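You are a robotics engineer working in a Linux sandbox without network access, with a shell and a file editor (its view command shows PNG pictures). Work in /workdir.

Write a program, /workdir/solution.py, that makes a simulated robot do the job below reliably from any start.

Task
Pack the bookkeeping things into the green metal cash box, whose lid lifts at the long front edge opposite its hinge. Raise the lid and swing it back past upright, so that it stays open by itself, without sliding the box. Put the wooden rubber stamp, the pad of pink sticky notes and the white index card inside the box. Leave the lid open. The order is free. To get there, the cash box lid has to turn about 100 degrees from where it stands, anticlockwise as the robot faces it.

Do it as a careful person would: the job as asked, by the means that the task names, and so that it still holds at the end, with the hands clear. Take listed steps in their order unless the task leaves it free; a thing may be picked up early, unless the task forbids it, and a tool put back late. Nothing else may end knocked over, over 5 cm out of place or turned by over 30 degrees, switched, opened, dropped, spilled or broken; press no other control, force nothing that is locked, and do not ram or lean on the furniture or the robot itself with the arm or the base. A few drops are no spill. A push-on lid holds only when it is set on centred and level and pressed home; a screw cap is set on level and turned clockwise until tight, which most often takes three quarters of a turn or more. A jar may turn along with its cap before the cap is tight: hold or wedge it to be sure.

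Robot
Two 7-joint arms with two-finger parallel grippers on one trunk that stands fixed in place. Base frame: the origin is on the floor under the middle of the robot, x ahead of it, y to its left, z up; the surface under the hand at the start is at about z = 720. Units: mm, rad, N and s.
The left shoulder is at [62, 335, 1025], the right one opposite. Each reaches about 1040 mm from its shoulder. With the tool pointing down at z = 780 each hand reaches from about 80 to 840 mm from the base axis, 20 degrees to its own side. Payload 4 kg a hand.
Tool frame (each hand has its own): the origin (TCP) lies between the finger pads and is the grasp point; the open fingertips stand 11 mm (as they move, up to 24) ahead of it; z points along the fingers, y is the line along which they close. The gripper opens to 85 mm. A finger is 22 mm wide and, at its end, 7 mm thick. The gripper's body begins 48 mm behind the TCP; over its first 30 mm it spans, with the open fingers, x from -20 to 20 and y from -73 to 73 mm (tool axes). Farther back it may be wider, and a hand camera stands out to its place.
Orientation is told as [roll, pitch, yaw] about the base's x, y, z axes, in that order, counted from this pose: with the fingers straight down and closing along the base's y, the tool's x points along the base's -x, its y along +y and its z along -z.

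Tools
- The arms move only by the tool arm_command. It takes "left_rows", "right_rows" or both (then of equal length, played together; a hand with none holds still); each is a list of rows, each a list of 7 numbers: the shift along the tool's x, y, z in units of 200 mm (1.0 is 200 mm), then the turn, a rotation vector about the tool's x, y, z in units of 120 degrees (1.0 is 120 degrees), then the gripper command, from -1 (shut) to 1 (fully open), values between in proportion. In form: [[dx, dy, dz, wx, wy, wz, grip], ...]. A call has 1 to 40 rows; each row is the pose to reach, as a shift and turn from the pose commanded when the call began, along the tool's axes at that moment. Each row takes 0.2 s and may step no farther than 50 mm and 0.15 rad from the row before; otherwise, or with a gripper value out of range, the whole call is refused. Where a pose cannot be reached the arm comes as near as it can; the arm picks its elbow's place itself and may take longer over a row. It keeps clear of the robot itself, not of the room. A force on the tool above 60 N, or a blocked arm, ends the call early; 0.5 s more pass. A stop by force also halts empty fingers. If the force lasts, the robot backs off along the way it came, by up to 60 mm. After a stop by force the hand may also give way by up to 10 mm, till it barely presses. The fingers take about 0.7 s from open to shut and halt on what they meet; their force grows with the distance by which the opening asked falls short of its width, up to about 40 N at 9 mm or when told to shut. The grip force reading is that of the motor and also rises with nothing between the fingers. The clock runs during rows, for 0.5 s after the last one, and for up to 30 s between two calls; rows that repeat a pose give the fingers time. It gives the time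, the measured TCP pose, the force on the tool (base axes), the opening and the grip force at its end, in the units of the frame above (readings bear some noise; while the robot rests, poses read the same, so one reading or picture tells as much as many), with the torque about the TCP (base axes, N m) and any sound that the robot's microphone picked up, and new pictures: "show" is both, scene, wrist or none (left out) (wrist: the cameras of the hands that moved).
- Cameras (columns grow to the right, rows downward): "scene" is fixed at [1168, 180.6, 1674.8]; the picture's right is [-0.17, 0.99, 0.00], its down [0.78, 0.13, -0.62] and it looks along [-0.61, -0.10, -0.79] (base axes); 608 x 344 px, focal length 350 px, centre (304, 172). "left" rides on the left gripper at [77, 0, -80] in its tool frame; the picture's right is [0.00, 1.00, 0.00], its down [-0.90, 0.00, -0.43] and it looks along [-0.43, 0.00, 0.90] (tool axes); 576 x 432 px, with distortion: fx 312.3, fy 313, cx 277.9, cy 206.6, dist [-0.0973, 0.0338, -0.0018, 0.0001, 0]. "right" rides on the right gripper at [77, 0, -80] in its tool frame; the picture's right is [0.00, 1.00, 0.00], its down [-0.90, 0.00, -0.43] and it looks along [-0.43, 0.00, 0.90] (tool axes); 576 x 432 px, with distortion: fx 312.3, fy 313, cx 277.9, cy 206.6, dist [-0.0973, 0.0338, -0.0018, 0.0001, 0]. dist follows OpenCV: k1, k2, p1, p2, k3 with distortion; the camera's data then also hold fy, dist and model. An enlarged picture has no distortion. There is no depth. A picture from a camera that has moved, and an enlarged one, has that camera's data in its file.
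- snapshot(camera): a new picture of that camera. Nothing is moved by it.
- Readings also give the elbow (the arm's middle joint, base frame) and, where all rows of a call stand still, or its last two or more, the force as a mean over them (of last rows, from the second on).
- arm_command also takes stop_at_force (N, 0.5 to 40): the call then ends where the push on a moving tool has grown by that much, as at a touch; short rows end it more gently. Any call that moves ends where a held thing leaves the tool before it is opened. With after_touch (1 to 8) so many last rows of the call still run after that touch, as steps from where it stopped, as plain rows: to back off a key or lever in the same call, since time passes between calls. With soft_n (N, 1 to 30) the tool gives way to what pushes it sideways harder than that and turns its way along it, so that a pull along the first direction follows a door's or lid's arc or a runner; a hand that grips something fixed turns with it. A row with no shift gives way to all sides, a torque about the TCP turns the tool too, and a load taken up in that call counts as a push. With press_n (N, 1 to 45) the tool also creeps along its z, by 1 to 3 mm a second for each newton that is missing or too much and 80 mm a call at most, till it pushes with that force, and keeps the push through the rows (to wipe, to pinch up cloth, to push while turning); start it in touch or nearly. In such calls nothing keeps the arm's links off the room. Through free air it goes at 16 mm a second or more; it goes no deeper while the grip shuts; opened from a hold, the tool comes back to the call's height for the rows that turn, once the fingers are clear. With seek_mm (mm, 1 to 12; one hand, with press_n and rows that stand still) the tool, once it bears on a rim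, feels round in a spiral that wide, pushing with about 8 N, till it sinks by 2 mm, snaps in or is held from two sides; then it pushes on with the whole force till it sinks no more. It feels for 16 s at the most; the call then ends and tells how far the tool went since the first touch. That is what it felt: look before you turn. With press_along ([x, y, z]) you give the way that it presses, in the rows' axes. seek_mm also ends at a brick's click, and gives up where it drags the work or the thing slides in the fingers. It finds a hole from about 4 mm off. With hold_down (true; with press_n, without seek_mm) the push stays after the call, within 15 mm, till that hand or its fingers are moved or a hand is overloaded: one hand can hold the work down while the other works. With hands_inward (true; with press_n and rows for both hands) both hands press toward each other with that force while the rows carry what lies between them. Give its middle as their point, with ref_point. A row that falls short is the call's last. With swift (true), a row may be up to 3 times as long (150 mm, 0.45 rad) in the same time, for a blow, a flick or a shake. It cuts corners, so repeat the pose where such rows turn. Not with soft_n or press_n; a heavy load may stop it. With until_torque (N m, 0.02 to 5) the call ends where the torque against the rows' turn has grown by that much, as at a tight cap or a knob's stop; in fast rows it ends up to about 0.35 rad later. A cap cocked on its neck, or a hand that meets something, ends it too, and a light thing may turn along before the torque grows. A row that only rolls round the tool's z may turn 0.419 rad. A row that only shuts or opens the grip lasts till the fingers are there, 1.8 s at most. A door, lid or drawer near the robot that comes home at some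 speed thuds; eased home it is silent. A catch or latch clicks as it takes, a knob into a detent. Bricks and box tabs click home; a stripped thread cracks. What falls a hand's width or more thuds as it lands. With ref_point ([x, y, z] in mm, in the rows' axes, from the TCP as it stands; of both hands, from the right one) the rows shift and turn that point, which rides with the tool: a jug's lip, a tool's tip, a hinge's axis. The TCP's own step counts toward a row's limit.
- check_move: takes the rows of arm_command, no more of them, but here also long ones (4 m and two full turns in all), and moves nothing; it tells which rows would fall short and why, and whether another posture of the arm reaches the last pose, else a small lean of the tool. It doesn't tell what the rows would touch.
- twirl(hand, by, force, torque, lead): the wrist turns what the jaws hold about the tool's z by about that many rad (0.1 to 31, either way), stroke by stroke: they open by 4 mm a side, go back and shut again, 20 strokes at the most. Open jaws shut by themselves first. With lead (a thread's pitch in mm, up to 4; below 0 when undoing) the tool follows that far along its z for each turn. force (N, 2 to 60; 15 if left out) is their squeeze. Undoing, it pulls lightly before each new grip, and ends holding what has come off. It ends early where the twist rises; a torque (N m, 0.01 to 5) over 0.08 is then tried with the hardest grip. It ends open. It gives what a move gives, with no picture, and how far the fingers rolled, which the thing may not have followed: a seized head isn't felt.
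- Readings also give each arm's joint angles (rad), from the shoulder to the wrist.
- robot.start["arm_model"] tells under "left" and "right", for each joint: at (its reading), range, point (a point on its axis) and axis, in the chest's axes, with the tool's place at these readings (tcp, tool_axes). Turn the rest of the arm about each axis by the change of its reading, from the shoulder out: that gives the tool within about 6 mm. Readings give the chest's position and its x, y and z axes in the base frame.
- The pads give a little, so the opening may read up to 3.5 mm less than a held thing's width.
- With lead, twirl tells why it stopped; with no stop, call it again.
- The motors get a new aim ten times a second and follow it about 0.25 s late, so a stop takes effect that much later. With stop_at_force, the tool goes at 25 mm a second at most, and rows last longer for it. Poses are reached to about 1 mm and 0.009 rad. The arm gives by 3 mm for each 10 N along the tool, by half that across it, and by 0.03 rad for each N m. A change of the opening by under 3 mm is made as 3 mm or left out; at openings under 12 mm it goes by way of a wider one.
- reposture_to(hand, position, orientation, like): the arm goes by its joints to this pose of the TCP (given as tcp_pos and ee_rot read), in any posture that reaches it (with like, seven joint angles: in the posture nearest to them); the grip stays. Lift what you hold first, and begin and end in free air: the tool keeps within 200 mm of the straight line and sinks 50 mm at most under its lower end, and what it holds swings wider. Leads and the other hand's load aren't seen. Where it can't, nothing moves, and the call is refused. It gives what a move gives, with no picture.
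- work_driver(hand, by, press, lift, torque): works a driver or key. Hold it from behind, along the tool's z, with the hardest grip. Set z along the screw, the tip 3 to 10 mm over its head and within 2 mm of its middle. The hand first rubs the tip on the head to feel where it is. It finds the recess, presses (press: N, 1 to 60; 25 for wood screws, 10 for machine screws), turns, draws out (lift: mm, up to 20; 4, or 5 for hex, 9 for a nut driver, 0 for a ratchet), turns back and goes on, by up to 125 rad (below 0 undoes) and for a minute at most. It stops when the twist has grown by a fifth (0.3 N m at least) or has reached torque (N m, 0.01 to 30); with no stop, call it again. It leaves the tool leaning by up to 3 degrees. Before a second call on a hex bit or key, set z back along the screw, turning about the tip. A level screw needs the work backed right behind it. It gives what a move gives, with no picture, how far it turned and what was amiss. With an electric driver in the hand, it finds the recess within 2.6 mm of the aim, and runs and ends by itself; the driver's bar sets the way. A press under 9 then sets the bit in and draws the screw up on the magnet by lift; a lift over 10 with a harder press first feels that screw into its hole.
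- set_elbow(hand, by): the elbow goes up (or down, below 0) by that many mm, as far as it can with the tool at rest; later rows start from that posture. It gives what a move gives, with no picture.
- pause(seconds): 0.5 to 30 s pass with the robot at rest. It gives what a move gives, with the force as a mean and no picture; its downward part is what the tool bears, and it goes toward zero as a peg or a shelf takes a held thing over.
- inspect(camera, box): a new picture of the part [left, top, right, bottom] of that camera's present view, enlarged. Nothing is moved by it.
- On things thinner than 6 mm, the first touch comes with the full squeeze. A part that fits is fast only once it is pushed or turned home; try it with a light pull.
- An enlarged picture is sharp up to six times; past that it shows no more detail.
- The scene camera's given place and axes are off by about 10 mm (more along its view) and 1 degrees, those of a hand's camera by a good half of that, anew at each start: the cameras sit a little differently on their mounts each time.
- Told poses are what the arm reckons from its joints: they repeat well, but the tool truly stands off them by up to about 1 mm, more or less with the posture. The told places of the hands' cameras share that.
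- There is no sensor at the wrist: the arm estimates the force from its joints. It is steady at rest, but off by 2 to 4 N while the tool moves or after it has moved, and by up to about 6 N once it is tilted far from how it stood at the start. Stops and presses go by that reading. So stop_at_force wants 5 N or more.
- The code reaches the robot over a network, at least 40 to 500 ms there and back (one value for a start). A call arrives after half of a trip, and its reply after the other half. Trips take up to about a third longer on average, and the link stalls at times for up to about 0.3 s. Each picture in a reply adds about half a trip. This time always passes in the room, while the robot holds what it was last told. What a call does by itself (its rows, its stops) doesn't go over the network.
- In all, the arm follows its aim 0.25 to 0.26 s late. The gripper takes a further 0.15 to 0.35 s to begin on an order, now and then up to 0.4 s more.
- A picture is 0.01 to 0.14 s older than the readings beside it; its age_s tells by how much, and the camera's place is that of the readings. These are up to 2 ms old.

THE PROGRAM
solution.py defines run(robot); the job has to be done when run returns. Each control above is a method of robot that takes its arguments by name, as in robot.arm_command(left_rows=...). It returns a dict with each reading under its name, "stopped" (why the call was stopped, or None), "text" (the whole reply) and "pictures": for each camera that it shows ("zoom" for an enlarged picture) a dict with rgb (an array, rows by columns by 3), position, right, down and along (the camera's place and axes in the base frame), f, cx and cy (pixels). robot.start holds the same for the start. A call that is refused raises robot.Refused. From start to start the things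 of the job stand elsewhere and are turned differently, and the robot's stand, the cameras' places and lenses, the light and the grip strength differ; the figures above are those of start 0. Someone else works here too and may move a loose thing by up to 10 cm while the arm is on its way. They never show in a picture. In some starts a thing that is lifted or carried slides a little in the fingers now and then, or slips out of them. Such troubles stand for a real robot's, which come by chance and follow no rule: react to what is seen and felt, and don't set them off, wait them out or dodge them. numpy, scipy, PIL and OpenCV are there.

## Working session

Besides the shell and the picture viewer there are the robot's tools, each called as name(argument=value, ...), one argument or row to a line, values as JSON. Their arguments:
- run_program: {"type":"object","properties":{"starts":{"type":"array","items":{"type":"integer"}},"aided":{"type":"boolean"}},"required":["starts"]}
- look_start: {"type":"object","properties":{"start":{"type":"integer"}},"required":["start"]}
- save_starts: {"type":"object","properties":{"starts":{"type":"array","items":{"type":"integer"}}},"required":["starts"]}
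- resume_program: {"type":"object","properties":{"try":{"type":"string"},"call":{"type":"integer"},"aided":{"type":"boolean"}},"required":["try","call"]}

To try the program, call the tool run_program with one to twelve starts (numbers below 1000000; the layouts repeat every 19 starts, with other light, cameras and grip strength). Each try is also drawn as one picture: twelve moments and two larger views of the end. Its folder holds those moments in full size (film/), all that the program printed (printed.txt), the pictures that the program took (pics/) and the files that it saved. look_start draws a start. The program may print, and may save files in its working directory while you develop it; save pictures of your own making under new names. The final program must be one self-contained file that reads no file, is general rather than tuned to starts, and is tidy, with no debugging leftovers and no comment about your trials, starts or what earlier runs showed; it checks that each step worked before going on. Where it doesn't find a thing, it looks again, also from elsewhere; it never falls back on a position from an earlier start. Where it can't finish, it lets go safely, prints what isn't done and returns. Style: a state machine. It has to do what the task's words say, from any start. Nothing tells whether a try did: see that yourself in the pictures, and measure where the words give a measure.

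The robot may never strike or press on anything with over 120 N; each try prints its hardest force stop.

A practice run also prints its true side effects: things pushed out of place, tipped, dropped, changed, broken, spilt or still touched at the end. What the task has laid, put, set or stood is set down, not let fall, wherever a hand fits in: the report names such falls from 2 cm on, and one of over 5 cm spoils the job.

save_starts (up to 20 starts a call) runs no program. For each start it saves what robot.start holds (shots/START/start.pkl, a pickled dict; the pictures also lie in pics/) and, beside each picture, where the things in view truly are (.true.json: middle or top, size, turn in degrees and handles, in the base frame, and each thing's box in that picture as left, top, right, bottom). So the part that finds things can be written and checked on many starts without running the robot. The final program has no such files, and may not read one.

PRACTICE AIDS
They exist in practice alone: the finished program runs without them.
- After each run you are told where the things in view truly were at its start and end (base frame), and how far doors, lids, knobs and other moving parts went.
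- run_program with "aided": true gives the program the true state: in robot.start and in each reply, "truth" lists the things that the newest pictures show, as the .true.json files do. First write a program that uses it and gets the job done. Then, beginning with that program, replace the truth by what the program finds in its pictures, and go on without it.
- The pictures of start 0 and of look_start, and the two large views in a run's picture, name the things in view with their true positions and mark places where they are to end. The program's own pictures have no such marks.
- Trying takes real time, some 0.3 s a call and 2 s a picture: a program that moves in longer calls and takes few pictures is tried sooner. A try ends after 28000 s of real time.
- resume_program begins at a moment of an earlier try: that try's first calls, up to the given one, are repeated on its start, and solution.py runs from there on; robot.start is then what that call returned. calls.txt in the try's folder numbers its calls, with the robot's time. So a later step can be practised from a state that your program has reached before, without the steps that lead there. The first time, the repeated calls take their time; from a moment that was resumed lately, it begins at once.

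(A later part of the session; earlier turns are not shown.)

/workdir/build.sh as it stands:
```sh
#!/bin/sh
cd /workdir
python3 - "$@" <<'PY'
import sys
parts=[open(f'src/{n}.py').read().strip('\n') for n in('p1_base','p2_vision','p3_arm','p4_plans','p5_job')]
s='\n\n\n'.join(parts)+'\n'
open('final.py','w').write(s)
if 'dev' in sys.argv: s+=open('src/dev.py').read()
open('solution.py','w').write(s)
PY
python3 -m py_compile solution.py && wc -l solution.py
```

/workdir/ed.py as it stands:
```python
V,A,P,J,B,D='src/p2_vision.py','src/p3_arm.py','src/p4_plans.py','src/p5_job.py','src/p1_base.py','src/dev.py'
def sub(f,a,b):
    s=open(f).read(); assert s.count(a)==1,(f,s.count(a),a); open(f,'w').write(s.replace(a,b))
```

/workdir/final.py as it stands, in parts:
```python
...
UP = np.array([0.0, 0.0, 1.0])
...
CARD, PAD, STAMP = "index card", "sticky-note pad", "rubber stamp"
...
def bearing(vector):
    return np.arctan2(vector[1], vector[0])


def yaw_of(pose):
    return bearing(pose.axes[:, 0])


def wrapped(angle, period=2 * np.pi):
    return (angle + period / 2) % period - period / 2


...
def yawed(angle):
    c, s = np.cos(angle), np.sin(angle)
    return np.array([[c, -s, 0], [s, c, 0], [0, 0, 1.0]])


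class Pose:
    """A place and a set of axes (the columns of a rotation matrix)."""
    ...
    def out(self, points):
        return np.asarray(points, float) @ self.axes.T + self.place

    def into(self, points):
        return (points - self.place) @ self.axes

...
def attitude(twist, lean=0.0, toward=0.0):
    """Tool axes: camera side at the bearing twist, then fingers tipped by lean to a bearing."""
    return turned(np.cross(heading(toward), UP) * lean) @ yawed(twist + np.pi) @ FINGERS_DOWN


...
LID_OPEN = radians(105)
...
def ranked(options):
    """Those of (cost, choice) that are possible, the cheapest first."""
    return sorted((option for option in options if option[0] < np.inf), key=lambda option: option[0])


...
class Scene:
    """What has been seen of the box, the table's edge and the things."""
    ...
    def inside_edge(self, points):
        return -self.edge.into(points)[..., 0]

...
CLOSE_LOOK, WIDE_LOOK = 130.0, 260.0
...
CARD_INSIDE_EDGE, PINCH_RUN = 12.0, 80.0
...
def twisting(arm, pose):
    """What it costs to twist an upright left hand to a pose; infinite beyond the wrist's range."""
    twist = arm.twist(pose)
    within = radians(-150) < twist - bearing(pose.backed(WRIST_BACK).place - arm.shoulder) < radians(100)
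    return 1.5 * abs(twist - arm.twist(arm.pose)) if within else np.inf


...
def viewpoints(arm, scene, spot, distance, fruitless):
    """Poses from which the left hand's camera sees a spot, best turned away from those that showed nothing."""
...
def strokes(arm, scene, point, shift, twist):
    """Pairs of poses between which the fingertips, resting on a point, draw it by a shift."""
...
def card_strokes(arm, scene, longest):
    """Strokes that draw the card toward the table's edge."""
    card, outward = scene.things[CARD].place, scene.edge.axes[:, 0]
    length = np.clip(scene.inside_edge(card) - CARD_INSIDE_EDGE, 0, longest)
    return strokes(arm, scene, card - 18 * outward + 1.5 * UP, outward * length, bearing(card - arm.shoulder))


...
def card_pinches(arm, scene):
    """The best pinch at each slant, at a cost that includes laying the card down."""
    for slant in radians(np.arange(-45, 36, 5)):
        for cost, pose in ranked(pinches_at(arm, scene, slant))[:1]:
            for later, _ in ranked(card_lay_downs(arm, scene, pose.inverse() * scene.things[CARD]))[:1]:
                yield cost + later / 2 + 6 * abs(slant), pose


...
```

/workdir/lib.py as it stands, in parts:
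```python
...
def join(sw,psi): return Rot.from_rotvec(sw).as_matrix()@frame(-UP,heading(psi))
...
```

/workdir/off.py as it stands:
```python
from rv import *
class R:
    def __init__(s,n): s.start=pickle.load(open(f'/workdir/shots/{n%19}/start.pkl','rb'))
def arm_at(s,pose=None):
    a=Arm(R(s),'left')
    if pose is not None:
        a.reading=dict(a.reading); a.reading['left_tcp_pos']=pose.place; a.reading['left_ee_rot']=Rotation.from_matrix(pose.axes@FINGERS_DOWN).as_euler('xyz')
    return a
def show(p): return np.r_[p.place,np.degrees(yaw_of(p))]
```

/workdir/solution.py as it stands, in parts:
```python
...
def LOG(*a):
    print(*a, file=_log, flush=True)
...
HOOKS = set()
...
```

```bash
cd /workdir && f(){ sed -e 's/ q \[[^]]*\]//' -e "s/\[('cash box l.*('sticky not'/pad/" -e "s/('index card.*//" -e 's/|.*//' | cut -c1-150; }; grep -B9 -A11 "TROUBLE grasp" runs/048_start30158/log.txt | f; echo; grep -B5 -A1 "TROUBLE set_down stopped in row 9" runs/048_start30155/log.txt | f
```

```text
  #78 snap left pad, [636.0, 94.0, 725.0], -90.0, 0), 
      see_solid sticky-note pad [(0.98, array([635.4,  94.5, 720. ,  -0.2]), 1.0)]
  #80 arm_ l n=2 t 102.5 [635.4, 94.9, 780.9] F [0.3, -1.3, 0.9] w 85.2 0.1  
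  #81 snap left pad, [634.0, 99.0, 725.0], -90.0, 0), 
      see_solid sticky-note pad [(0.99, array([635.6,  95.2, 720. ,  -0.5]), 1.0)]
  #82 arm_ l n=3 t 104.2 [635.4, 94.7, 781.6] F [0.4, -1.4, 0.9] w 85.2 0.1  
  #83 arm_ l n=1 t 105.0 [636.3, 94.9, 767.2] F [1.1, -1.8, 0.9] w 85.2 0.1  
  #84 arm_ l n=8 stop_at t 107.2 [634.9, 95.7, 740.2] F [-0.5, 0.7, 5.8] w 85.2 0.0  
  #85 arm_ l n=3 t 109.4 [640.1, 91.0, 753.7] F [-1.8, -3.0, 23.0] w 0.0 29.7  
TROUBLE grasp the fingers did not close on the sticky-note pad
STATE recover sticky-note pad 
  #86 paus l n=0 t 111.0 [640.1, 91.0, 753.7] F [-1.8, -3.1, 23.0] w 0.0 29.3  
  #87 arm_ l n=3 t 113.1 [640.3, 90.6, 754.3] F [-2.3, -1.4, 2.4] w 16.0 0.0  
  #88 arm_ l n=5 t 114.8 [635.9, 94.4, 826.1] F [0.9, -0.5, -2.0] w 16.0 0.0  
  #90 arm_ l n=17 t 118.9 [500.0, 266.0, 1005.1] F [0.6, -1.0, 0.0] w 85.2 0.1  
  #91 snap right pad, [615.0, 135.0, 725.0], -91.0, 0), 
      track_box  (0.99, array([ 516.3, -186.8,  720. ,   44.6]), 105.0)
STATE locate sticky-note pad 
  #93 arm_ l n=11 t 122.5 [586.6, 115.1, 839.3] F [-0.7, -0.9, -0.7] w 85.2 0.0  
  #94 snap left pad, [615.0, 135.0, 725.0], -91.0, 0), 
      see_solid sticky-note pad [(0.97, array([615.8, 135.3, 720. ,  -1.4]), 1.0)]

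      track_box  (0.99, array([ 520.7, -255.2,  720. ,   44.5]), 105.0)
  #117 snap left pad, [365.0, -101.0, 741.0], 45.0, 0), 
      track_held sticky-note pad [0.5 0.7 0.6 0.5]
      carry sticky-note pad len 248 z 22.0 71.0 36.0 inside 77.0 twist [-135. -135.] cpu 1.4
  #119 arm_ l n=10 t 197.8 [489.0, -199.4, 798.3] F [-2.0, 0.4, 1.5] w 0.0 18.7 stopped in row 9 (left hand): the held thing left the tool; the comman
TROUBLE set_down stopped in row 9 (left hand): the held thing left the tool; the commanded pose is now the measured one
STATE recover sticky-note pad 
```

```bash
cd /workdir && ./build.sh && cmp final.py solution.py && awk 'length>120' solution.py; grep -c "LOG\|HOOKS\|truth" solution.py; tail -5 solution.py; md5sum solution.py
```

```text
1707 solution.py
0
            self.scene.edge = edge


def run(robot):
    Packer(robot).run()
7d26c217ce960d1dd3a183b3075b16ba  solution.py
```

run_program(
  starts=[5000,5001,5002,5003,5004,5005,5006,5007,5008,5009,5010,5011],
)

```text
start 5000: the program ran to its end; ended at 259 s after 155 calls; force stops 0; side effects: none; picture: runs/049_start5000/film.png
truly, at the start (base frame, mm): cash box lid middle [518.0, -189.0, 796.0], turned to -0.0 degrees (shut 0.0, open 105.0); rubber stamp middle [648.0, 11.0, 759.0], turned -39.0 degrees; sticky notes middle [421.0, 64.0, 725.0], turned 20.0 degrees; index card middle [751.0, 205.0, 721.0], turned 115.0 degrees
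truly, at the end (base frame, mm): cash box lid middle [612.0, -95.0, 854.0], turned to 105.0 degrees (shut 0.0, open 105.0); rubber stamp middle [442.0, -166.0, 763.0], turned -46.0 degrees; cash box top [520.0, -187.0, 724.0], turned -45.0 degrees; sticky notes middle [520.0, -159.0, 729.0], turned -45.0 degrees; index card middle [544.0, -218.0, 732.0], turned 136.0 degrees; cash box middle [520.0, -187.0, 746.0], turned -45.0 degrees
truly, parts that move: cash box lid turns from 0 (shut) to 105 (open) degrees: -0 at the start, -0 to 105 on the way, 105 at the end
The lid is open and all three things are in the box.

start 5001: the program ran to its end; ended at 384 s after 240 calls; force stops 0; side effects: index card was let fall 3 cm into its place; picture: runs/049_start5001/film.png
truly, at the start (base frame, mm): cash box lid middle [553.0, -154.0, 796.0], turned to -0.0 degrees (shut 0.0, open 105.0); rubber stamp middle [712.0, 234.0, 759.0], turned -169.0 degrees; sticky notes middle [549.0, 141.0, 725.0], turned 33.0 degrees; index card middle [841.0, 306.0, 721.0], turned -110.0 degrees; cash box middle [555.0, -152.0, 746.0], turned -45.0 degrees
truly, at the end (base frame, mm): cash box lid middle [647.0, -60.0, 854.0], turned to 105.0 degrees (shut 0.0, open 105.0); rubber stamp middle [476.0, -131.0, 763.0], turned 133.0 degrees; cash box top [555.0, -152.0, 724.0], turned -45.0 degrees; sticky notes middle [555.0, -124.0, 729.0], turned -45.0 degrees; index card middle [608.0, -207.0, 725.0], turned -136.0 degrees; cash box middle [555.0, -152.0, 746.0], turned -45.0 degrees
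truly, parts that move: cash box lid turns from 0 (shut) to 105 (open) degrees: -0 at the start, -0 to 105 on the way, 105 at the end
set_down: stopped in row 9 (left hand): the held thing left the tool; the commanded pose is now the measured one
grasp: the sticky-note pad is not where it was
set_down: stopped in row 9 (left hand): the held thing left the tool; the commanded pose is now the measured one
The lid is open and all three things are in the box.

start 5002: the program ran to its end; ended at 305 s after 212 calls; force stops 0; side effects: none; picture: runs/049_start5002/film.png
truly, at the start (base frame, mm): cash box lid middle [518.0, -189.0, 796.0], turned to -0.0 degrees (shut 0.0, open 105.0); rubber stamp middle [567.0, 228.0, 759.0], turned -156.0 degrees; sticky notes middle [546.0, 7.0, 725.0], turned -95.0 degrees; index card middle [747.0, 331.0, 721.0], turned 102.0 degrees; cash box middle [520.0, -187.0, 746.0], turned -45.0 degrees
truly, at the end (base frame, mm): cash box lid middle [612.0, -96.0, 854.0], turned to 105.0 degrees (shut 0.0, open 105.0); rubber stamp middle [435.0, -174.0, 763.0], turned 135.0 degrees; cash box top [520.0, -188.0, 724.0], turned -45.0 degrees; sticky notes middle [520.0, -160.0, 729.0], turned 135.0 degrees; index card middle [547.0, -208.0, 733.0], turned 121.0 degrees; cash box middle [520.0, -187.0, 746.0], turned -45.0 degrees
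truly, parts that move: cash box lid turns from 0 (shut) to 105 (open) degrees: -0 at the start, -0 to 105 on the way, 105 at the end
grasp: the sticky-note pad is not where it was
The lid is open and all three things are in the box.

start 5003: the program ran to its end; ended at 305 s after 183 calls; force stops 0; side effects: none; picture: runs/049_start5003/film.png
truly, at the start (base frame, mm): cash box lid middle [554.0, -224.0, 796.0], turned to -0.0 degrees (shut 0.0, open 105.0); rubber stamp middle [713.0, 42.0, 759.0], turned -160.0 degrees; sticky notes middle [590.0, 185.0, 725.0], turned -171.0 degrees; index card middle [738.0, 298.0, 721.0], turned 64.0 degrees; cash box middle [555.0, -223.0, 746.0], turned -45.0 degrees
truly, at the end (base frame, mm): cash box lid middle [647.0, -131.0, 854.0], turned to 105.0 degrees (shut 0.0, open 105.0); rubber stamp middle [472.0, -206.0, 763.0], turned 134.0 degrees; cash box top [555.0, -223.0, 724.0], turned -45.0 degrees; sticky notes middle [544.0, -179.0, 729.0], turned -45.0 degrees; index card middle [605.0, -267.0, 725.0], turned 44.0 degrees; cash box middle [555.0, -223.0, 746.0], turned -45.0 degrees
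truly, parts that move: cash box lid turns from 0 (shut) to 105 (open) degrees: -0 at the start, -0 to 105 on the way, 105 at the end
The lid is open and all three things are in the box.

start 5004: the program ran to its end; ended at 260 s after 146 calls; force stops 0; side effects: none; picture: runs/049_start5004/film.png
truly, at the start (base frame, mm): cash box lid middle [483.0, -224.0, 796.0], turned to -0.0 degrees (shut 0.0, open 105.0); rubber stamp middle [705.0, 115.0, 759.0], turned 29.0 degrees; sticky notes middle [468.0, 82.0, 725.0], turned -114.0 degrees; index card middle [610.0, 253.0, 721.0], turned -110.0 degrees; cash box middle [484.0, -223.0, 746.0], turned -45.0 degrees
truly, at the end (base frame, mm): cash box lid middle [576.0, -131.0, 854.0], turned to 105.0 degrees (shut 0.0, open 105.0); rubber stamp middle [406.0, -173.0, 763.0], turned 46.0 degrees; cash box top [484.0, -223.0, 724.0], turned -45.0 degrees; sticky notes middle [483.0, -194.0, 729.0], turned 135.0 degrees; index card middle [506.0, -249.0, 733.0], turned -58.0 degrees; cash box middle [484.0, -223.0, 746.0], turned -45.0 degrees
truly, parts that move: cash box lid turns from 0 (shut) to 105 (open) degrees: -0 at the start, -0 to 105 on the way, 105 at the end
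The lid is open and all three things are in the box.

start 5005: the program ran to its end; ended at 262 s after 170 calls; force stops 0; side effects: none; picture: runs/049_start5005/film.png
truly, at the start (base frame, mm): cash box lid middle [518.0, -189.0, 796.0], turned to -0.0 degrees (shut 0.0, open 105.0); rubber stamp middle [658.0, 146.0, 759.0], turned -121.0 degrees; sticky notes middle [561.0, 194.0, 725.0], turned 112.0 degrees; index card middle [763.0, 353.0, 721.0], turned -150.0 degrees
truly, at the end (base frame, mm): cash box lid middle [612.0, -96.0, 854.0], turned to 105.0 degrees (shut 0.0, open 105.0); rubber stamp middle [442.0, -138.0, 763.0], turned -136.0 degrees; cash box top [520.0, -187.0, 724.0], turned -45.0 degrees; sticky notes middle [521.0, -160.0, 729.0], turned 45.0 degrees; index card middle [566.0, -234.0, 725.0], turned -134.0 degrees; cash box middle [520.0, -187.0, 746.0], turned -45.0 degrees
truly, parts that move: cash box lid turns from 0 (shut) to 105 (open) degrees: -0 at the start, -0 to 105 on the way, 105 at the end
grasp: the sticky-note pad is not where it was
The lid is open and all three things are in the box.

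start 5006: the program ran to its end; ended at 469 s after 235 calls; force stops 0; side effects: none; picture: runs/049_start5006/film.png
truly, at the start (base frame, mm): cash box lid middle [518.0, -189.0, 796.0], turned to -0.0 degrees (shut 0.0, open 105.0); rubber stamp middle [647.0, 62.0, 759.0], turned 34.0 degrees; sticky notes middle [348.0, 1.0, 725.0], turned -117.0 degrees; index card middle [728.0, 334.0, 721.0], turned -111.0 degrees
truly, at the end (base frame, mm): cash box lid middle [612.0, -95.0, 854.0], turned to 105.0 degrees (shut 0.0, open 105.0); rubber stamp middle [436.0, -171.0, 763.0], turned -47.0 degrees; cash box top [520.0, -187.0, 724.0], turned -45.0 degrees; sticky notes middle [520.0, -158.0, 729.0], turned -135.0 degrees; index card middle [550.0, -220.0, 732.0], turned -109.0 degrees; cash box middle [520.0, -187.0, 746.0], turned -45.0 degrees
truly, parts that move: cash box lid turns from 0 (shut) to 105 (open) degrees: -0 at the start, -0 to 105 on the way, 105 at the end
lay_card: stopped in row 12 (left hand): the held thing left the tool; the commanded pose is now the measured one
lay_card: stopped in row 6 (left hand): the held thing left the tool; the commanded pose is now the measured one
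The lid is open and all three things are in the box.

start 5007: the program ran to its end; ended at 367 s after 193 calls; force stops 0; side effects: none; picture: runs/049_start5007/film.png
truly, at the start (base frame, mm): cash box lid middle [518.0, -189.0, 796.0], turned to -0.0 degrees (shut 0.0, open 105.0); rubber stamp middle [630.0, 12.0, 759.0], turned 143.0 degrees; sticky notes middle [637.0, 169.0, 725.0], turned 61.0 degrees; index card middle [704.0, 330.0, 721.0], turned 38.0 degrees; cash box middle [520.0, -187.0, 746.0], turned -45.0 degrees
truly, at the end (base frame, mm): cash box lid middle [612.0, -95.0, 854.0], turned to 105.0 degrees (shut 0.0, open 105.0); rubber stamp middle [435.0, -170.0, 763.0], turned 135.0 degrees; cash box top [520.0, -187.0, 724.0], turned -45.0 degrees; sticky notes middle [520.0, -157.0, 729.0], turned -45.0 degrees; index card middle [564.0, -233.0, 725.0], turned 46.0 degrees; cash box middle [520.0, -187.0, 746.0], turned -45.0 degrees
truly, parts that move: cash box lid turns from 0 (shut) to 105 (open) degrees: -0 at the start, -0 to 105 on the way, 105 at the end
The lid is open and all three things are in the box.

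start 5008: the program ran to its end; ended at 327 s after 197 calls; force stops 0; side effects: none; picture: runs/049_start5008/film.png
truly, at the start (base frame, mm): cash box lid middle [518.0, -189.0, 796.0], turned to -0.0 degrees (shut 0.0, open 105.0); rubber stamp middle [564.0, -46.0, 759.0], turned 78.0 degrees; sticky notes middle [414.0, 23.0, 725.0], turned 106.0 degrees; index card middle [647.0, 228.0, 721.0], turned -153.0 degrees; cash box middle [520.0, -187.0, 746.0], turned -45.0 degrees
truly, at the end (base frame, mm): cash box lid middle [612.0, -95.0, 854.0], turned to 105.0 degrees (shut 0.0, open 105.0); rubber stamp middle [435.0, -176.0, 763.0], turned 129.0 degrees; cash box top [520.0, -187.0, 724.0], turned -45.0 degrees; sticky notes middle [520.0, -159.0, 729.0], turned 44.0 degrees; index card middle [560.0, -234.0, 725.0], turned -141.0 degrees; cash box middle [520.0, -187.0, 746.0], turned -45.0 degrees
truly, parts that move: cash box lid turns from 0 (shut) to 105 (open) degrees: -0 at the start, -0 to 105 on the way, 105 at the end
The lid is open and all three things are in the box.

start 5009: the program ran to its end; ended at 402 s after 236 calls; force stops 0; side effects: card was dropped, not set down; index card was let fall 6 cm into its place; picture: runs/049_start5009/film.png
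truly, at the start (base frame, mm): cash box lid middle [483.0, -224.0, 796.0], turned to -0.0 degrees (shut 0.0, open 105.0); rubber stamp middle [575.0, -5.0, 759.0], turned 18.0 degrees; sticky notes middle [453.0, 34.0, 725.0], turned 91.0 degrees; index card middle [718.0, 226.0, 721.0], turned 97.0 degrees; cash box middle [484.0, -223.0, 746.0], turned -45.0 degrees
truly, at the end (base frame, mm): cash box lid middle [576.0, -131.0, 854.0], turned to 105.0 degrees (shut 0.0, open 105.0); rubber stamp middle [403.0, -209.0, 763.0], turned -47.0 degrees; cash box top [484.0, -223.0, 724.0], turned -45.0 degrees; sticky notes middle [477.0, -186.0, 729.0], turned 135.0 degrees; index card middle [443.0, -28.0, 721.0], turned 155.0 degrees; cash box middle [484.0, -223.0, 746.0], turned -45.0 degrees
truly, parts that move: cash box lid turns from 0 (shut) to 105 (open) degrees: -0 at the start, -0 to 105 on the way, 105 at the end
set_down: stopped in row 11 (left hand): the held thing left the tool; the commanded pose is now the measured one
lay_card: stopped in row 21 (left hand): the held thing left the tool; the commanded pose is now the measured one
slide_card: there is no room to slide the card
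slide_card: there is no room to slide the card
slide_card: there is no room to slide the card
slide_card: there is no room to slide the card
slide_card: there is no room to slide the card
slide_card: there is no room to slide the card
slide_card: there is no room to slide the card
Not done: the index card was not seen in the box
The sticky-note pad was not set down: it slipped out of the fingers and fell into the box.

start 5010: the program ran to its end; ended at 344 s after 205 calls; force stops 0; side effects: none; picture: runs/049_start5010/film.png
truly, at the start (base frame, mm): cash box lid middle [518.0, -189.0, 796.0], turned to -0.0 degrees (shut 0.0, open 105.0); rubber stamp middle [597.0, 167.0, 759.0], turned 125.0 degrees; sticky notes middle [535.0, 82.0, 725.0], turned -60.0 degrees; index card middle [725.0, 401.0, 721.0], turned 47.0 degrees; cash box middle [520.0, -187.0, 746.0], turned -45.0 degrees
truly, at the end (base frame, mm): cash box lid middle [612.0, -96.0, 854.0], turned to 105.0 degrees (shut 0.0, open 105.0); rubber stamp middle [442.0, -165.0, 763.0], turned 134.0 degrees; cash box top [520.0, -187.0, 724.0], turned -45.0 degrees; sticky notes middle [520.0, -158.0, 729.0], turned -45.0 degrees; index card middle [567.0, -229.0, 725.0], turned 52.0 degrees; cash box middle [520.0, -187.0, 746.0], turned -45.0 degrees
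truly, parts that move: cash box lid turns from 0 (shut) to 105 (open) degrees: -0 at the start, -0 to 105 on the way, 105 at the end
lay_card: stopped in row 9 (left hand): the held thing left the tool; the commanded pose is now the measured one
The lid is open and all three things are in the box.

start 5011: the program ran to its end; ended at 364 s after 197 calls; force stops 0; side effects: none; picture: runs/049_start5011/film.png
truly, at the start (base frame, mm): cash box lid middle [483.0, -224.0, 796.0], turned to -0.0 degrees (shut 0.0, open 105.0); rubber stamp middle [557.0, 201.0, 759.0], turned -130.0 degrees; sticky notes middle [578.0, -4.0, 725.0], turned -18.0 degrees; index card middle [726.0, 355.0, 721.0], turned -172.0 degrees; cash box middle [484.0, -223.0, 746.0], turned -45.0 degrees
truly, at the end (base frame, mm): cash box lid middle [576.0, -131.0, 854.0], turned to 105.0 degrees (shut 0.0, open 105.0); rubber stamp middle [398.0, -210.0, 763.0], turned -45.0 degrees; cash box top [484.0, -223.0, 724.0], turned -45.0 degrees; sticky notes middle [484.0, -195.0, 729.0], turned -135.0 degrees; index card middle [523.0, -268.0, 725.0], turned -142.0 degrees; cash box middle [484.0, -223.0, 746.0], turned -45.0 degrees
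truly, parts that move: cash box lid turns from 0 (shut) to 105 (open) degrees: -0 at the start, -0 to 105 on the way, 105 at the end
The lid is open and all three things are in the box.
```

View /workdir/runs/049_start5009/film.png

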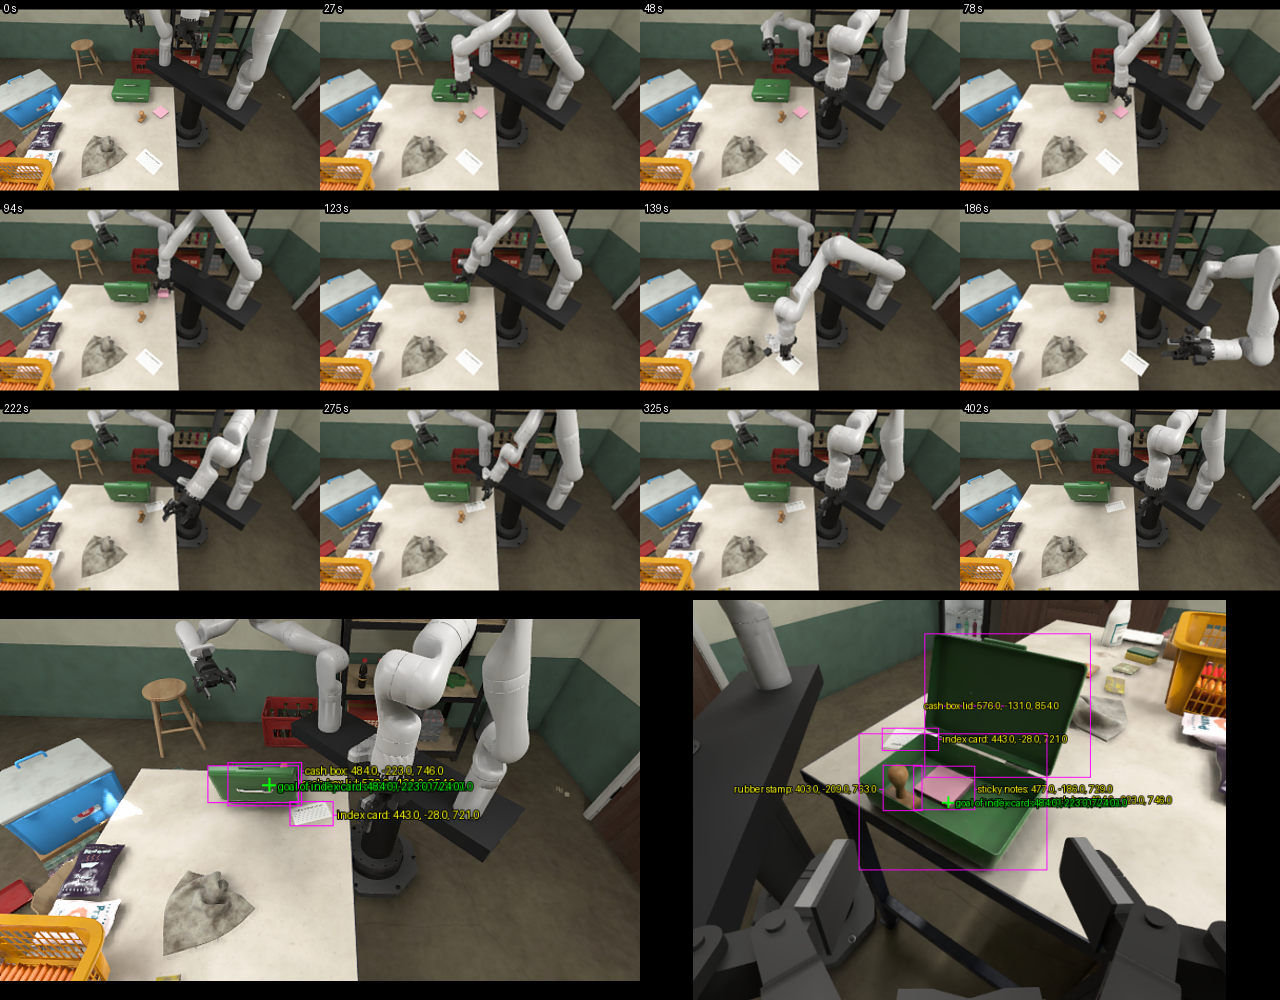

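```bash
cd /workdir && ls runs/049_start5001 runs/049_start5001/pics | tr '\n' ' ' | cut -c1-1500; echo; sed -n 150,200p runs/049_start5001/calls.txt | cut -c1-140
```

```text
runs/049_start5001: calls.txt film film.png pics printed.txt solution.py  runs/049_start5001/pics: 000_left.json 000_left.png 000_right.json 000_right.png 000_scene.json 000_scene.png 001_right.json 001_right.png 007_right.json 007_right.png 011_right.json 011_right.png 014_left.json 014_left.png 018_left.json 018_left.png 024_right.json 024_right.png 041_right.json 041_right.png 044_left.json 044_left.png 048_left.json 048_left.png 051_left.json 051_left.png 058_left.json 058_left.png 070_right.json 070_right.png 073_left.json 073_left.png 077_left.json 077_left.png 078_left.json 078_left.png 081_left.json 081_left.png 084_left.json 084_left.png 092_right.json 092_right.png 097_left.json 097_left.png 100_left.json 100_left.png 105_left.json 105_left.png 108_left.json 108_left.png 114_left.json 114_left.png 119_right.json 119_right.png 120_left.json 120_left.png 132_left.json 132_left.png 133_scene.json 133_scene.png 138_left.json 138_left.png 141_left.json 141_left.png 151_left.json 151_left.png 154_left.json 154_left.png 163_left.json 163_left.png 167_left.json 167_left.png 176_left.json 176_left.png 193_right.json 193_right.png 196_right.json 196_right.png 211_left.json 211_left.png 215_left.json 215_left.png 219_left.json 219_left.png 223_left.json 223_left.png 228_left.json 228_left.png 238_right.json 238_right.png 241_left.json 241_left.png 245_left.json 245_left.png 246_left.json 246_left.png 249_left.json 249_left.png 252_left.json 252_left.png 258_left.json 258_left.

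150 220.1 s reposture_to
151 222.0 s check_move
152 224.1 s arm_command
153 225.9 s arm_command
154 227.3 s arm_command
155 232.1 s arm_command
156 233.8 s arm_command
157 235.0 s arm_command
158 236.7 s arm_command
159 241.4 s check_move
160 247.7 s arm_command
161 247.8 s snapshot
162 248.7 s check_move
163 252.7 s arm_command
164 252.9 s snapshot
165 255.3 s arm_command
166 258.7 s arm_command
167 262.0 s arm_command
168 263.4 s arm_command
169 265.3 s arm_command
170 265.5 s check_move
171 270.9 s arm_command
172 271.8 s arm_command
173 282.3 s reposture_to
174 282.5 s check_move
175 287.5 s arm_command
176 288.4 s arm_command
177 288.6 s snapshot
178 290.0 s check_move
179 295.3 s arm_command
180 296.1 s arm_command
181 296.3 s snapshot
182 301.5 s check_move
183 304.8 s arm_command
184 304.9 s snapshot
185 305.9 s check_move
186 307.0 s arm_command
187 307.9 s arm_command
188 308.0 s snapshot
189 310.5 s arm_command
190 311.5 s arm_command
191 313.7 s arm_command
192 315.6 s arm_command
193 315.8 s snapshot
194 317.5 s arm_command
195 318.2 s check_move
196 320.6 s arm_command
197 322.3 s pause
198 324.0 s arm_command
199 325.6 s arm_command
200 325.8 s check_move
```

```bash
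cd /workdir && cat > t42.py <<'E'
from off import *
from multiprocessing import Pool
BOXES=[(520,-187),(484,-223),(520,-258),(555,-152),(555,-223),(590,-188)]
edge=Pose((553,262,720),yawed(radians(135)))
def setup(b):
    a=arm_at(0); rest=Pose(a.shoulder+(440,-70,-20),attitude(radians(-90))); a=arm_at(0,rest)
    return a,Scene(Pose((*BOXES[b],720),yawed(radians(45))),LID_OPEN,edge)
def pinch(c):
    b,s,yaw=c; a,sc=setup(b)
    sc.things[CARD]=Pose(edge.out((-13,s,0)),yawed(radians(yaw)))
    r=ranked(card_pinches(a,sc))
    return (round(r[0][0]),round(np.degrees(wrapped(bearing(r[0][1].axes[:,2])-yaw_of(edge)-np.pi)))) if r else None
if __name__=='__main__':
    for b in (1,3): a,sc=setup(b); print('box',b,'in edge frame',edge.into(sc.box.place))
    S=range(-350,460,50); C=[(1,s,y) for s in S for y in (45,90,135)]
    R=Pool(2).map(pinch,C)
    for k,s in enumerate(S): print(s,edge.out((0,s,0))[:2],R[3*k:3*k+3])
E
time python3 t42.py
```

```text
box 1 in edge frame [-294.2  391.7    0. ]
box 3 in edge frame [-294.2  291.3    0. ]
-350 [800.5 509.5] [(34, 0), (32, 30), (29, 0)]
-300 [765.1 474.1] [(30, 0), (32, 30), (24, 0)]
-250 [729.8 438.8] [(27, 0), (32, 30), (21, 0)]
-200 [694.4 403.4] [(27, 0), (32, 30), (21, 0)]
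-150 [659.1 368.1] [(27, 0), (31, -15), (21, 0)]
-100 [623.7 332.7] [(27, 0), (31, -15), (21, 0)]
-50 [588.4 297.4] [(27, 0), (31, -15), (21, 0)]
0 [553. 262.] [(27, 0), (30, -35), (21, 0)]
50 [517.6 226.6] [(27, 0), (27, -45), (22, 0)]
100 [482.3 191.3] [(31, -5), (26, -45), (26, -5)]
150 [446.9 155.9] [(36, -5), (26, -45), (30, -10)]
200 [411.6 120.6] [(43, -10), (26, -45), (33, -20)]
250 [376.2  85.2] [(54, -15), (26, -45), (38, -20)]
300 [340.9  49.9] [(58, 20), (26, -45), (34, 30)]
350 [305.5  14.5] [(46, 15), (26, -45), (32, 25)]
400 [270.2 -20.8] [(41, 10), (28, -45), (31, 20)]
450 [234.8 -56.2] [(35, 5), (32, 30), (29, 10)]
real	1m16.574s
user	2m16.054s
sys	0m0.267s
```

```bash
cd /workdir && cat > t43.py <<'E'
from t42 import *
def stroke(c):
    b,x,y=c; a,sc=setup(b); p=sc.box.out((x,y,0))
    if sc.inside_edge(p)<17: return '   '
    if abs(x)<84+38 and y<125+38: return '  #'
    sc.things[CARD]=Pose(p,yawed(0))
    r=ranked(card_strokes(a,sc,110)); v=ranked(viewpoints(a,sc,p,CLOSE_LOOK,()))
    return '  v' if not v else f'{r[0][0]:3.0f}' if r else '  X'
if __name__=='__main__':
    X=range(-100,300,25); Y=range(65,260,25)
    for b in (1,5):
        R=Pool(2).map(stroke,[(b,x,y) for y in Y for x in X]); print('box',b,'x:',list(X))
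        for k,y in enumerate(Y): print(f'{y:4d}',' '.join(R[k*len(X):(k+1)*len(X)]))
E
python3 t43.py; python3 - <<'E'
from ed import *
sub(P,'''    """Strokes that draw the card toward the table's edge."""
    card, outward = scene.things[CARD].place, scene.edge.axes[:, 0]
    length = np.clip(scene.inside_edge(card) - CARD_INSIDE_EDGE, 0, longest)
    return strokes(arm, scene, card - 18 * outward + 1.5 * UP, outward * length, bearing(card - arm.shoulder))
''','''    """Strokes that draw the card toward the table's edge, best by a spot behind its middle."""
    card, outward = scene.things[CARD].place, scene.edge.axes[:, 0]
    for ahead, turn in itertools.product((0, 22, 44), radians([0, -45, 45, -90, 90, -135])):
        length = np.clip(scene.inside_edge(card) - CARD_INSIDE_EDGE - ahead, 0, longest)
        point, twist = card + (ahead - 18) * outward + 1.5 * UP, bearing(card - arm.shoulder) + turn
        if ahead == 0 or length > 20:
            for cost, stroke in strokes(arm, scene, point, outward * length, twist):
                yield cost + ahead * 0.7 + (13 + 3 * abs(turn) + twisting(arm, stroke[0]) if turn else 0), stroke
''')
E
time python3 t43.py
```

```text
box 1 x: [-100, -75, -50, -25, 0, 25, 50, 75, 100, 125, 150, 175, 200, 225, 250, 275]
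  65   #   #   #   #   #   #   #   #   #   v   v   v   X   X   1   1
  90   #   #   #   #   #   #   #   #   #   X   v   X   X   X   1   1
 115   #   #   #   #   #   #   #   #   #   X   X   X   X  22   1   1
 140   #   #   #   #   #   #   #   #   #   X   X   X  20   6   1   1
 165  22   X   X   X  31  33  34   X   X   X   X   X   7   4   1   1
 190   2   1   1   1   1   1   1  26   X   X   X   X   5   1   1   1
 215   1   1   1   1   1   1   1   7   X   X   X  17   3   1   1   1
 240   1   1   1   1   1   1   1   3   4   4   4   4   1   1   1   1
box 5 x: [-100, -75, -50, -25, 0, 25, 50, 75, 100, 125, 150, 175, 200, 225, 250, 275]
  65   #   #   #   #   #   #   #   #   #   v   v   v   X   X   3   3
  90   #   #   #   #   #   #   #   #   #   X   v   X   X   X   1   1
 115   #   #   #   #   #   #   #   #   #   X   X   X   X  23   1   1
 140   #   #   #   #   #   #   #   #   #   X   X   X  24   7   1   1
 165  23  26  27  26  25  26  27  26   X   X   X   X  11   4   1   1
 190   1   1   1   1   1   1   3  16   X  14  11   7   4   1   1   1
 215   1   1   1   1   1   1   3  11   8   6   6   6   3   1   1   1
 240   1   1   1   1   1   1   2   4   4   4   4   1   1   1   1   1
box 1 x: [-100, -75, -50, -25, 0, 25, 50, 75, 100, 125, 150, 175, 200, 225, 250, 275]
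  65   #   #   #   #   #   #   #   #   #   v   v   v  25  21   1   1
  90   #   #   #   #   #   #   #   #   #   X   v  27  25  21   1   1
 115   #   #   #   #   #   #   #   #   #   X  75  27  23  21   1   1
 140   #   #   #   #   #   #   #   #   #  65  57  27  20   6   1   1
 165  18  18  18  17  17  17  17  38  43  45  38  27   7   4   1   1
 190   2   1   1   1   1   1   1  21  24  25  25  23   5   1   1   1
 215   1   1   1   1   1   1   1   7  17  20  20  17   3   1   1   1
 240   1   1   1   1   1   1   1   3   4   4   4   4   1   1   1   1
box 5 x: [-100, -75, -50, -25, 0, 25, 50, 75, 100, 125, 150, 175, 200, 225, 250, 275]
  65   #   #   #   #   #   #   #   #   #   v   v   v  35  21   3   3
  90   #   #   #   #   #   #   #   #   #   X   v  31  29  21   1   1
 115   #   #   #   #   #   #   #   #   #   X  72  27  25  20   1   1
 140   #   #   #   #   #   #   #   #   #  51  48  27  24   7   1   1
 165  17  17  17  17  17  17  18  26  39  33  29  24  11   4   1   1
 190   1   1   1   1   1   1   3  16  22  14  11   7   4   1   1   1
 215   1   1   1   1   1   1   3  11   8   6   6   6   3   1   1   1
 240   1   1   1   1   1   1   2   4   4   4   4   1   1   1   1   1
real	0m11.434s
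user	0m19.540s
sys	0m0.534s
```

```bash
cd /workdir; ls; cat build.sh; wc -l src/*.py; cat src/dev.py
```

```text
__pycache__
ba.py
build.sh
cal.pkl
cam.py
e1.py
e2.py
e3.py
e4.py
e5.py
e6.py
e7.py
e8.py
ed.py
evp.py
final.py
fm.py
kin.py
lg.py
lg.sh
lib.py
m.py
mont.py
off.py
pics
pm.py
runs
rv.py
shots
sm.py
solution.py
src
src_bak1
src_bak2
src_bak3
start0
t1.py
t10.py
t11.py
t12.py
t13.py
t14.py
t15.py
t16.py
t17.py
t18.py
t19.py
t2.py
t20.py
t21.py
t22.py
t23.py
t24.py
t25.py
t26.py
t27.py
t28.py
t29.py
t3.py
t30.py
t31.py
t32.py
t33.py
t34.py
t35.py
t36.py
t37.py
t38.py
t39.py
t4.py
t40.py
t41.py
t42.py
t43.py
t5.py
t6.py
t7.py
t8.py
t9.py
tr.py
tv.py
view
#!/bin/sh
cd /workdir
python3 - "$@" <<'PY'
import sys
parts=[open(f'src/{n}.py').read().strip('\n') for n in('p1_base','p2_vision','p3_arm','p4_plans','p5_job')]
s='\n\n\n'.join(parts)+'\n'
open('final.py','w').write(s)
if 'dev' in sys.argv: s+=open('src/dev.py').read()
open('solution.py','w').write(s)
PY
python3 -m py_compile solution.py && wc -l solution.py
  124 src/dev.py
  186 src/p1_base.py
  462 src/p2_vision.py
  254 src/p3_arm.py
  256 src/p4_plans.py
  549 src/p5_job.py
 1831 total


# ======== development harness
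import time as _time, traceback as _tb, pickle as _pk
np.set_printoptions(precision=1, suppress=True, linewidth=220)
_log = None
def LOG(*a):
    print(*a, file=_log, flush=True)
class _Spy:
    def __init__(s, r):
        s.r = r; s.start = r.start; s.Refused = r.Refused; s.n = 0; s.truth = {}
    def __getattr__(s, name):
        def call(**kw):
            s.n += 1
            try: o = getattr(s.r, name)(**kw)
            except s.r.Refused as e:
                LOG(f'  #{s.n} {name} REFUSED {e}'); raise
            for t in o.get('truth') or []: s.truth[t['name']] = t
            if name == 'snapshot':
                LOG(f'  #{s.n} snap {kw["camera"]}', [(t['name'][:10], t['centre'], t.get('yaw', t.get('now')), t.get('tilt')) for t in o.get('truth') or [] if 'centre' in t and t['name'][:4] in ('cash', 'inde', 'rubb', 'stic')])
                _pk.dump(dict(pic={k: v for k, v in o['pictures'][kw['camera']].items() if k != 'rgb'}, P=_state(), w=None if kw['camera'] == 'scene' else getattr(_P, kw['camera']).read('opening')), open(f'v{s.n:03d}.pkl', 'wb'))
                return o
            if name == 'check_move':
                if 'would fall short' in o['text']: LOG(f'  #{s.n} check stop', o['text'][:260].replace('\n', ' '))
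                return o
            h = kw.get('hand') or ('right' if 'right_rows' in kw else 'left')
            extra = [x[:160] for x in o['text'].split('\n') if x and not x.startswith(('left', 'right', 'time', 'chest', 'stopped'))]
            LOG(f'  #{s.n} {name[:4]} {h[0]} n={len(kw.get(h + "_rows", []))}', *[k[:7] for k in kw if k in ('stop_at_force', 'press_n')], 't', o['time'], o[h + '_tcp_pos'], 'F', o[h + '_contact_force'], 'w', o[h + '_opening'], o[h + '_grasp_force'], 'q', np.round(o[h + '_joint angles'], 2).tolist(), o['stopped'] or '', extra or '')
            return o
        return call
def _pp(p): return None if p is None else (p.place, p.axes)
def _state():
    s = _P.scene
    return dict(box=_pp(s.box), lid=s.lid_angle, edge=_pp(s.edge), things={k: _pp(v) for k, v in s.things.items()}, mount={'left': _P.left.mount_error, 'right': _P.right.mount_error}, left=_pp(_P.left.pose), grip=_pp(_P.grip), thing=_P.thing)
def _show(p): return None if p is None else np.r_[p.place, np.degrees(yaw_of(p))]
def _wrap_state(name):
    f = getattr(Packer, name)
    def g(self):
        s = self.scene
        LOG('STATE', name, self.thing, '| box', _show(s.box), round(np.degrees(s.lid_angle), 1), 'edge', _show(s.edge), {k[:6]: _show(v) for k, v in s.things.items()})
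        try: return f(self)
        except Trouble as e:
            LOG('TROUBLE', name, e); raise
    g.__name__ = name
    setattr(Packer, name, g)
for _n in 'find_box survey find_parking open_lid locate grasp set_down slide_pad slide_card pinch_card lay_card check review recover put_back finish report'.split(): _wrap_state(_n)
def _wrap_see(name):
    f = globals()[name]
    def g(*a, **k):
        r = f(*a, **k)
        if name == 'fit_mount': out = None if r is None else np.r_[r[:3], np.degrees(r[3:])]
        elif name in ('see_sheet', 'see_solid'): out = [(round(float(q), 2), _show(p), round(float(p.axes[2, 2]), 1)) for q, p in r]
        elif name == 'track_box': out = (round(float(r[0]), 2), _show(r[1]), round(float(np.degrees(a[2])), 1))
        elif name == 'track_held': out = None if r is None else np.r_[middle_of(a[1], r) - middle_of(a[1], a[3]), np.degrees(angle_between(r, a[3]))]
        else: out = _show(r)
        LOG('     ', name, a[1] if name in ('see_solid', 'see_sheet', 'track_held', 'see_colour_in_box') else '', out)
        return r
    globals()[name] = g
for _n in 'fit_mount see_sheet see_solid track_box see_table_edge track_held see_colour_in_box'.split(): _wrap_see(_n)
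_route = Scene.route
def _r(self, arm, goal, balls, load=None):
    t = _time.process_time(); poses = _route(self, arm, goal, balls, load)
    if load is not None:
        pts = np.array([p.out(load) for p in [arm.pose] + poses])
        LOG('      carry', _P.thing, 'len', round(np.linalg.norm(np.diff(pts, axis=0), axis=1).sum()), 'z', pts[0, 2].round() - 720, pts[:, 2].max().round() - 720, pts[-1, 2].round() - 720, 'inside', self.inside_edge(pts).min().round(), 'twist', np.degrees([arm.twist(arm.pose), arm.twist(goal)]).round(), 'cpu', round(_time.process_time() - t, 1))
    return poses
Scene.route = _r
FAULTS = {}
_follow = Arm.follow
_fault = {}
def _f(self, poses, openings=None):
    name = _P.thing
    if self.side == 'left' and _P.grip is not None and name in _fault and not _P.parking:
        ys = [_P.scene.box.into(middle_of(name, p * _P.grip)) for p in poses]
        hit = [k for k, y in enumerate(ys) if abs(y[0]) < 84 and y[1] < _fault[name] + 12 and y[2] > 55]
        if hit:
            k = hit[0]; p = poses[k].shifted(_P.scene.box.axes[:, 1] * max(0, _fault.pop(name) - ys[k][1]))
            _follow(self, poses[:k] + [p]); LOG('FAULT', name, _P.scene.box.into(middle_of(name, p * _P.grip)))
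            self.open_to(OPEN); _P.robot.pause(seconds=0.5); self.open_to(0)
            raise Trouble('fault')
    return _follow(self, poses, openings)
Arm.follow = _f
HOOKS = set()
_bg = best_grasp
def best_grasp(arm, scene, name, spots):
    if name == PAD and 'nograsp' in HOOKS: HOOKS.discard('nograsp'); return None
    return _bg(arm, scene, name, spots)
_sd = Packer.set_down
def set_down(self):
    if 'boxshift' in HOOKS and self.thing == STAMP and not self.parking: HOOKS.discard('boxshift'); self.scene.box = self.scene.box.shifted((-20, 50, 0))
    return _sd(self)
Packer.set_down = set_down
_lc = Packer.lay_card
def lay_card(self):
    if 'boxshiftcard' in HOOKS: HOOKS.discard('boxshiftcard'); self.scene.box = self.scene.box.shifted((-20, 40, 0))
    return _lc(self)
Packer.lay_card = lay_card
_cp = Packer.carry_to_porch
def _c(self, goal):
    _cp(self, goal)
    if 'slide' in HOOKS and self.thing == STAMP:
        HOOKS.discard('slide'); self.left.open_to(36); self.left.open_to(0)
    if 'slidepad' in HOOKS and self.thing == PAD:
        HOOKS.discard('slidepad'); p = self.left.pose; self.left.go(p.shifted(-15.5 * UP), 4); self.left.open_to(85); self.left.go(p.shifted(-10 * UP), 4); self.left.open_to(0); self.left.go(p, 4)
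Packer.carry_to_porch = _c
_ol = Packer.open_lid
def open_lid(self):
    if 'boxshift2' in HOOKS: HOOKS.discard('boxshift2'); self.scene.box = self.scene.box.shifted((-20, 55, 0))
    return _ol(self)
Packer.open_lid = open_lid
def run(robot):
    global _log, _P
    _resumed = 'scene' not in robot.start['pictures']
    _rs = np.random.RandomState(0 if _resumed else int(robot.start['pictures']['scene']['rgb'].sum()) % 2 ** 31)
    if 'arm_model' not in robot.start: robot.start['arm_model'] = {'left': {'point': [0, [62, 335, 0]]}, 'right': {'point': [0, [62, -335, 0]]}}
    robot.start.setdefault('chest position', [0, 0, 1024.8])
    for k, v in FAULTS.items(): _fault[k] = _rs.choice(v)
    _log = open('log.txt', 'w')
    _P = Packer(_Spy(robot))
    if _resumed: _P.fallen.add(PAD); _P.scene.box = Pose((520, -187, 720), yawed(radians(45))); _P.scene.lid_angle = LID_OPEN; _P.left.go(_P.left.pose.shifted(100 * UP))
    try: _P.run()
    except Exception:
        LOG(_tb.format_exc()); raise
    LOG('END cpu', _time.process_time(), dict(_P.tries))
```

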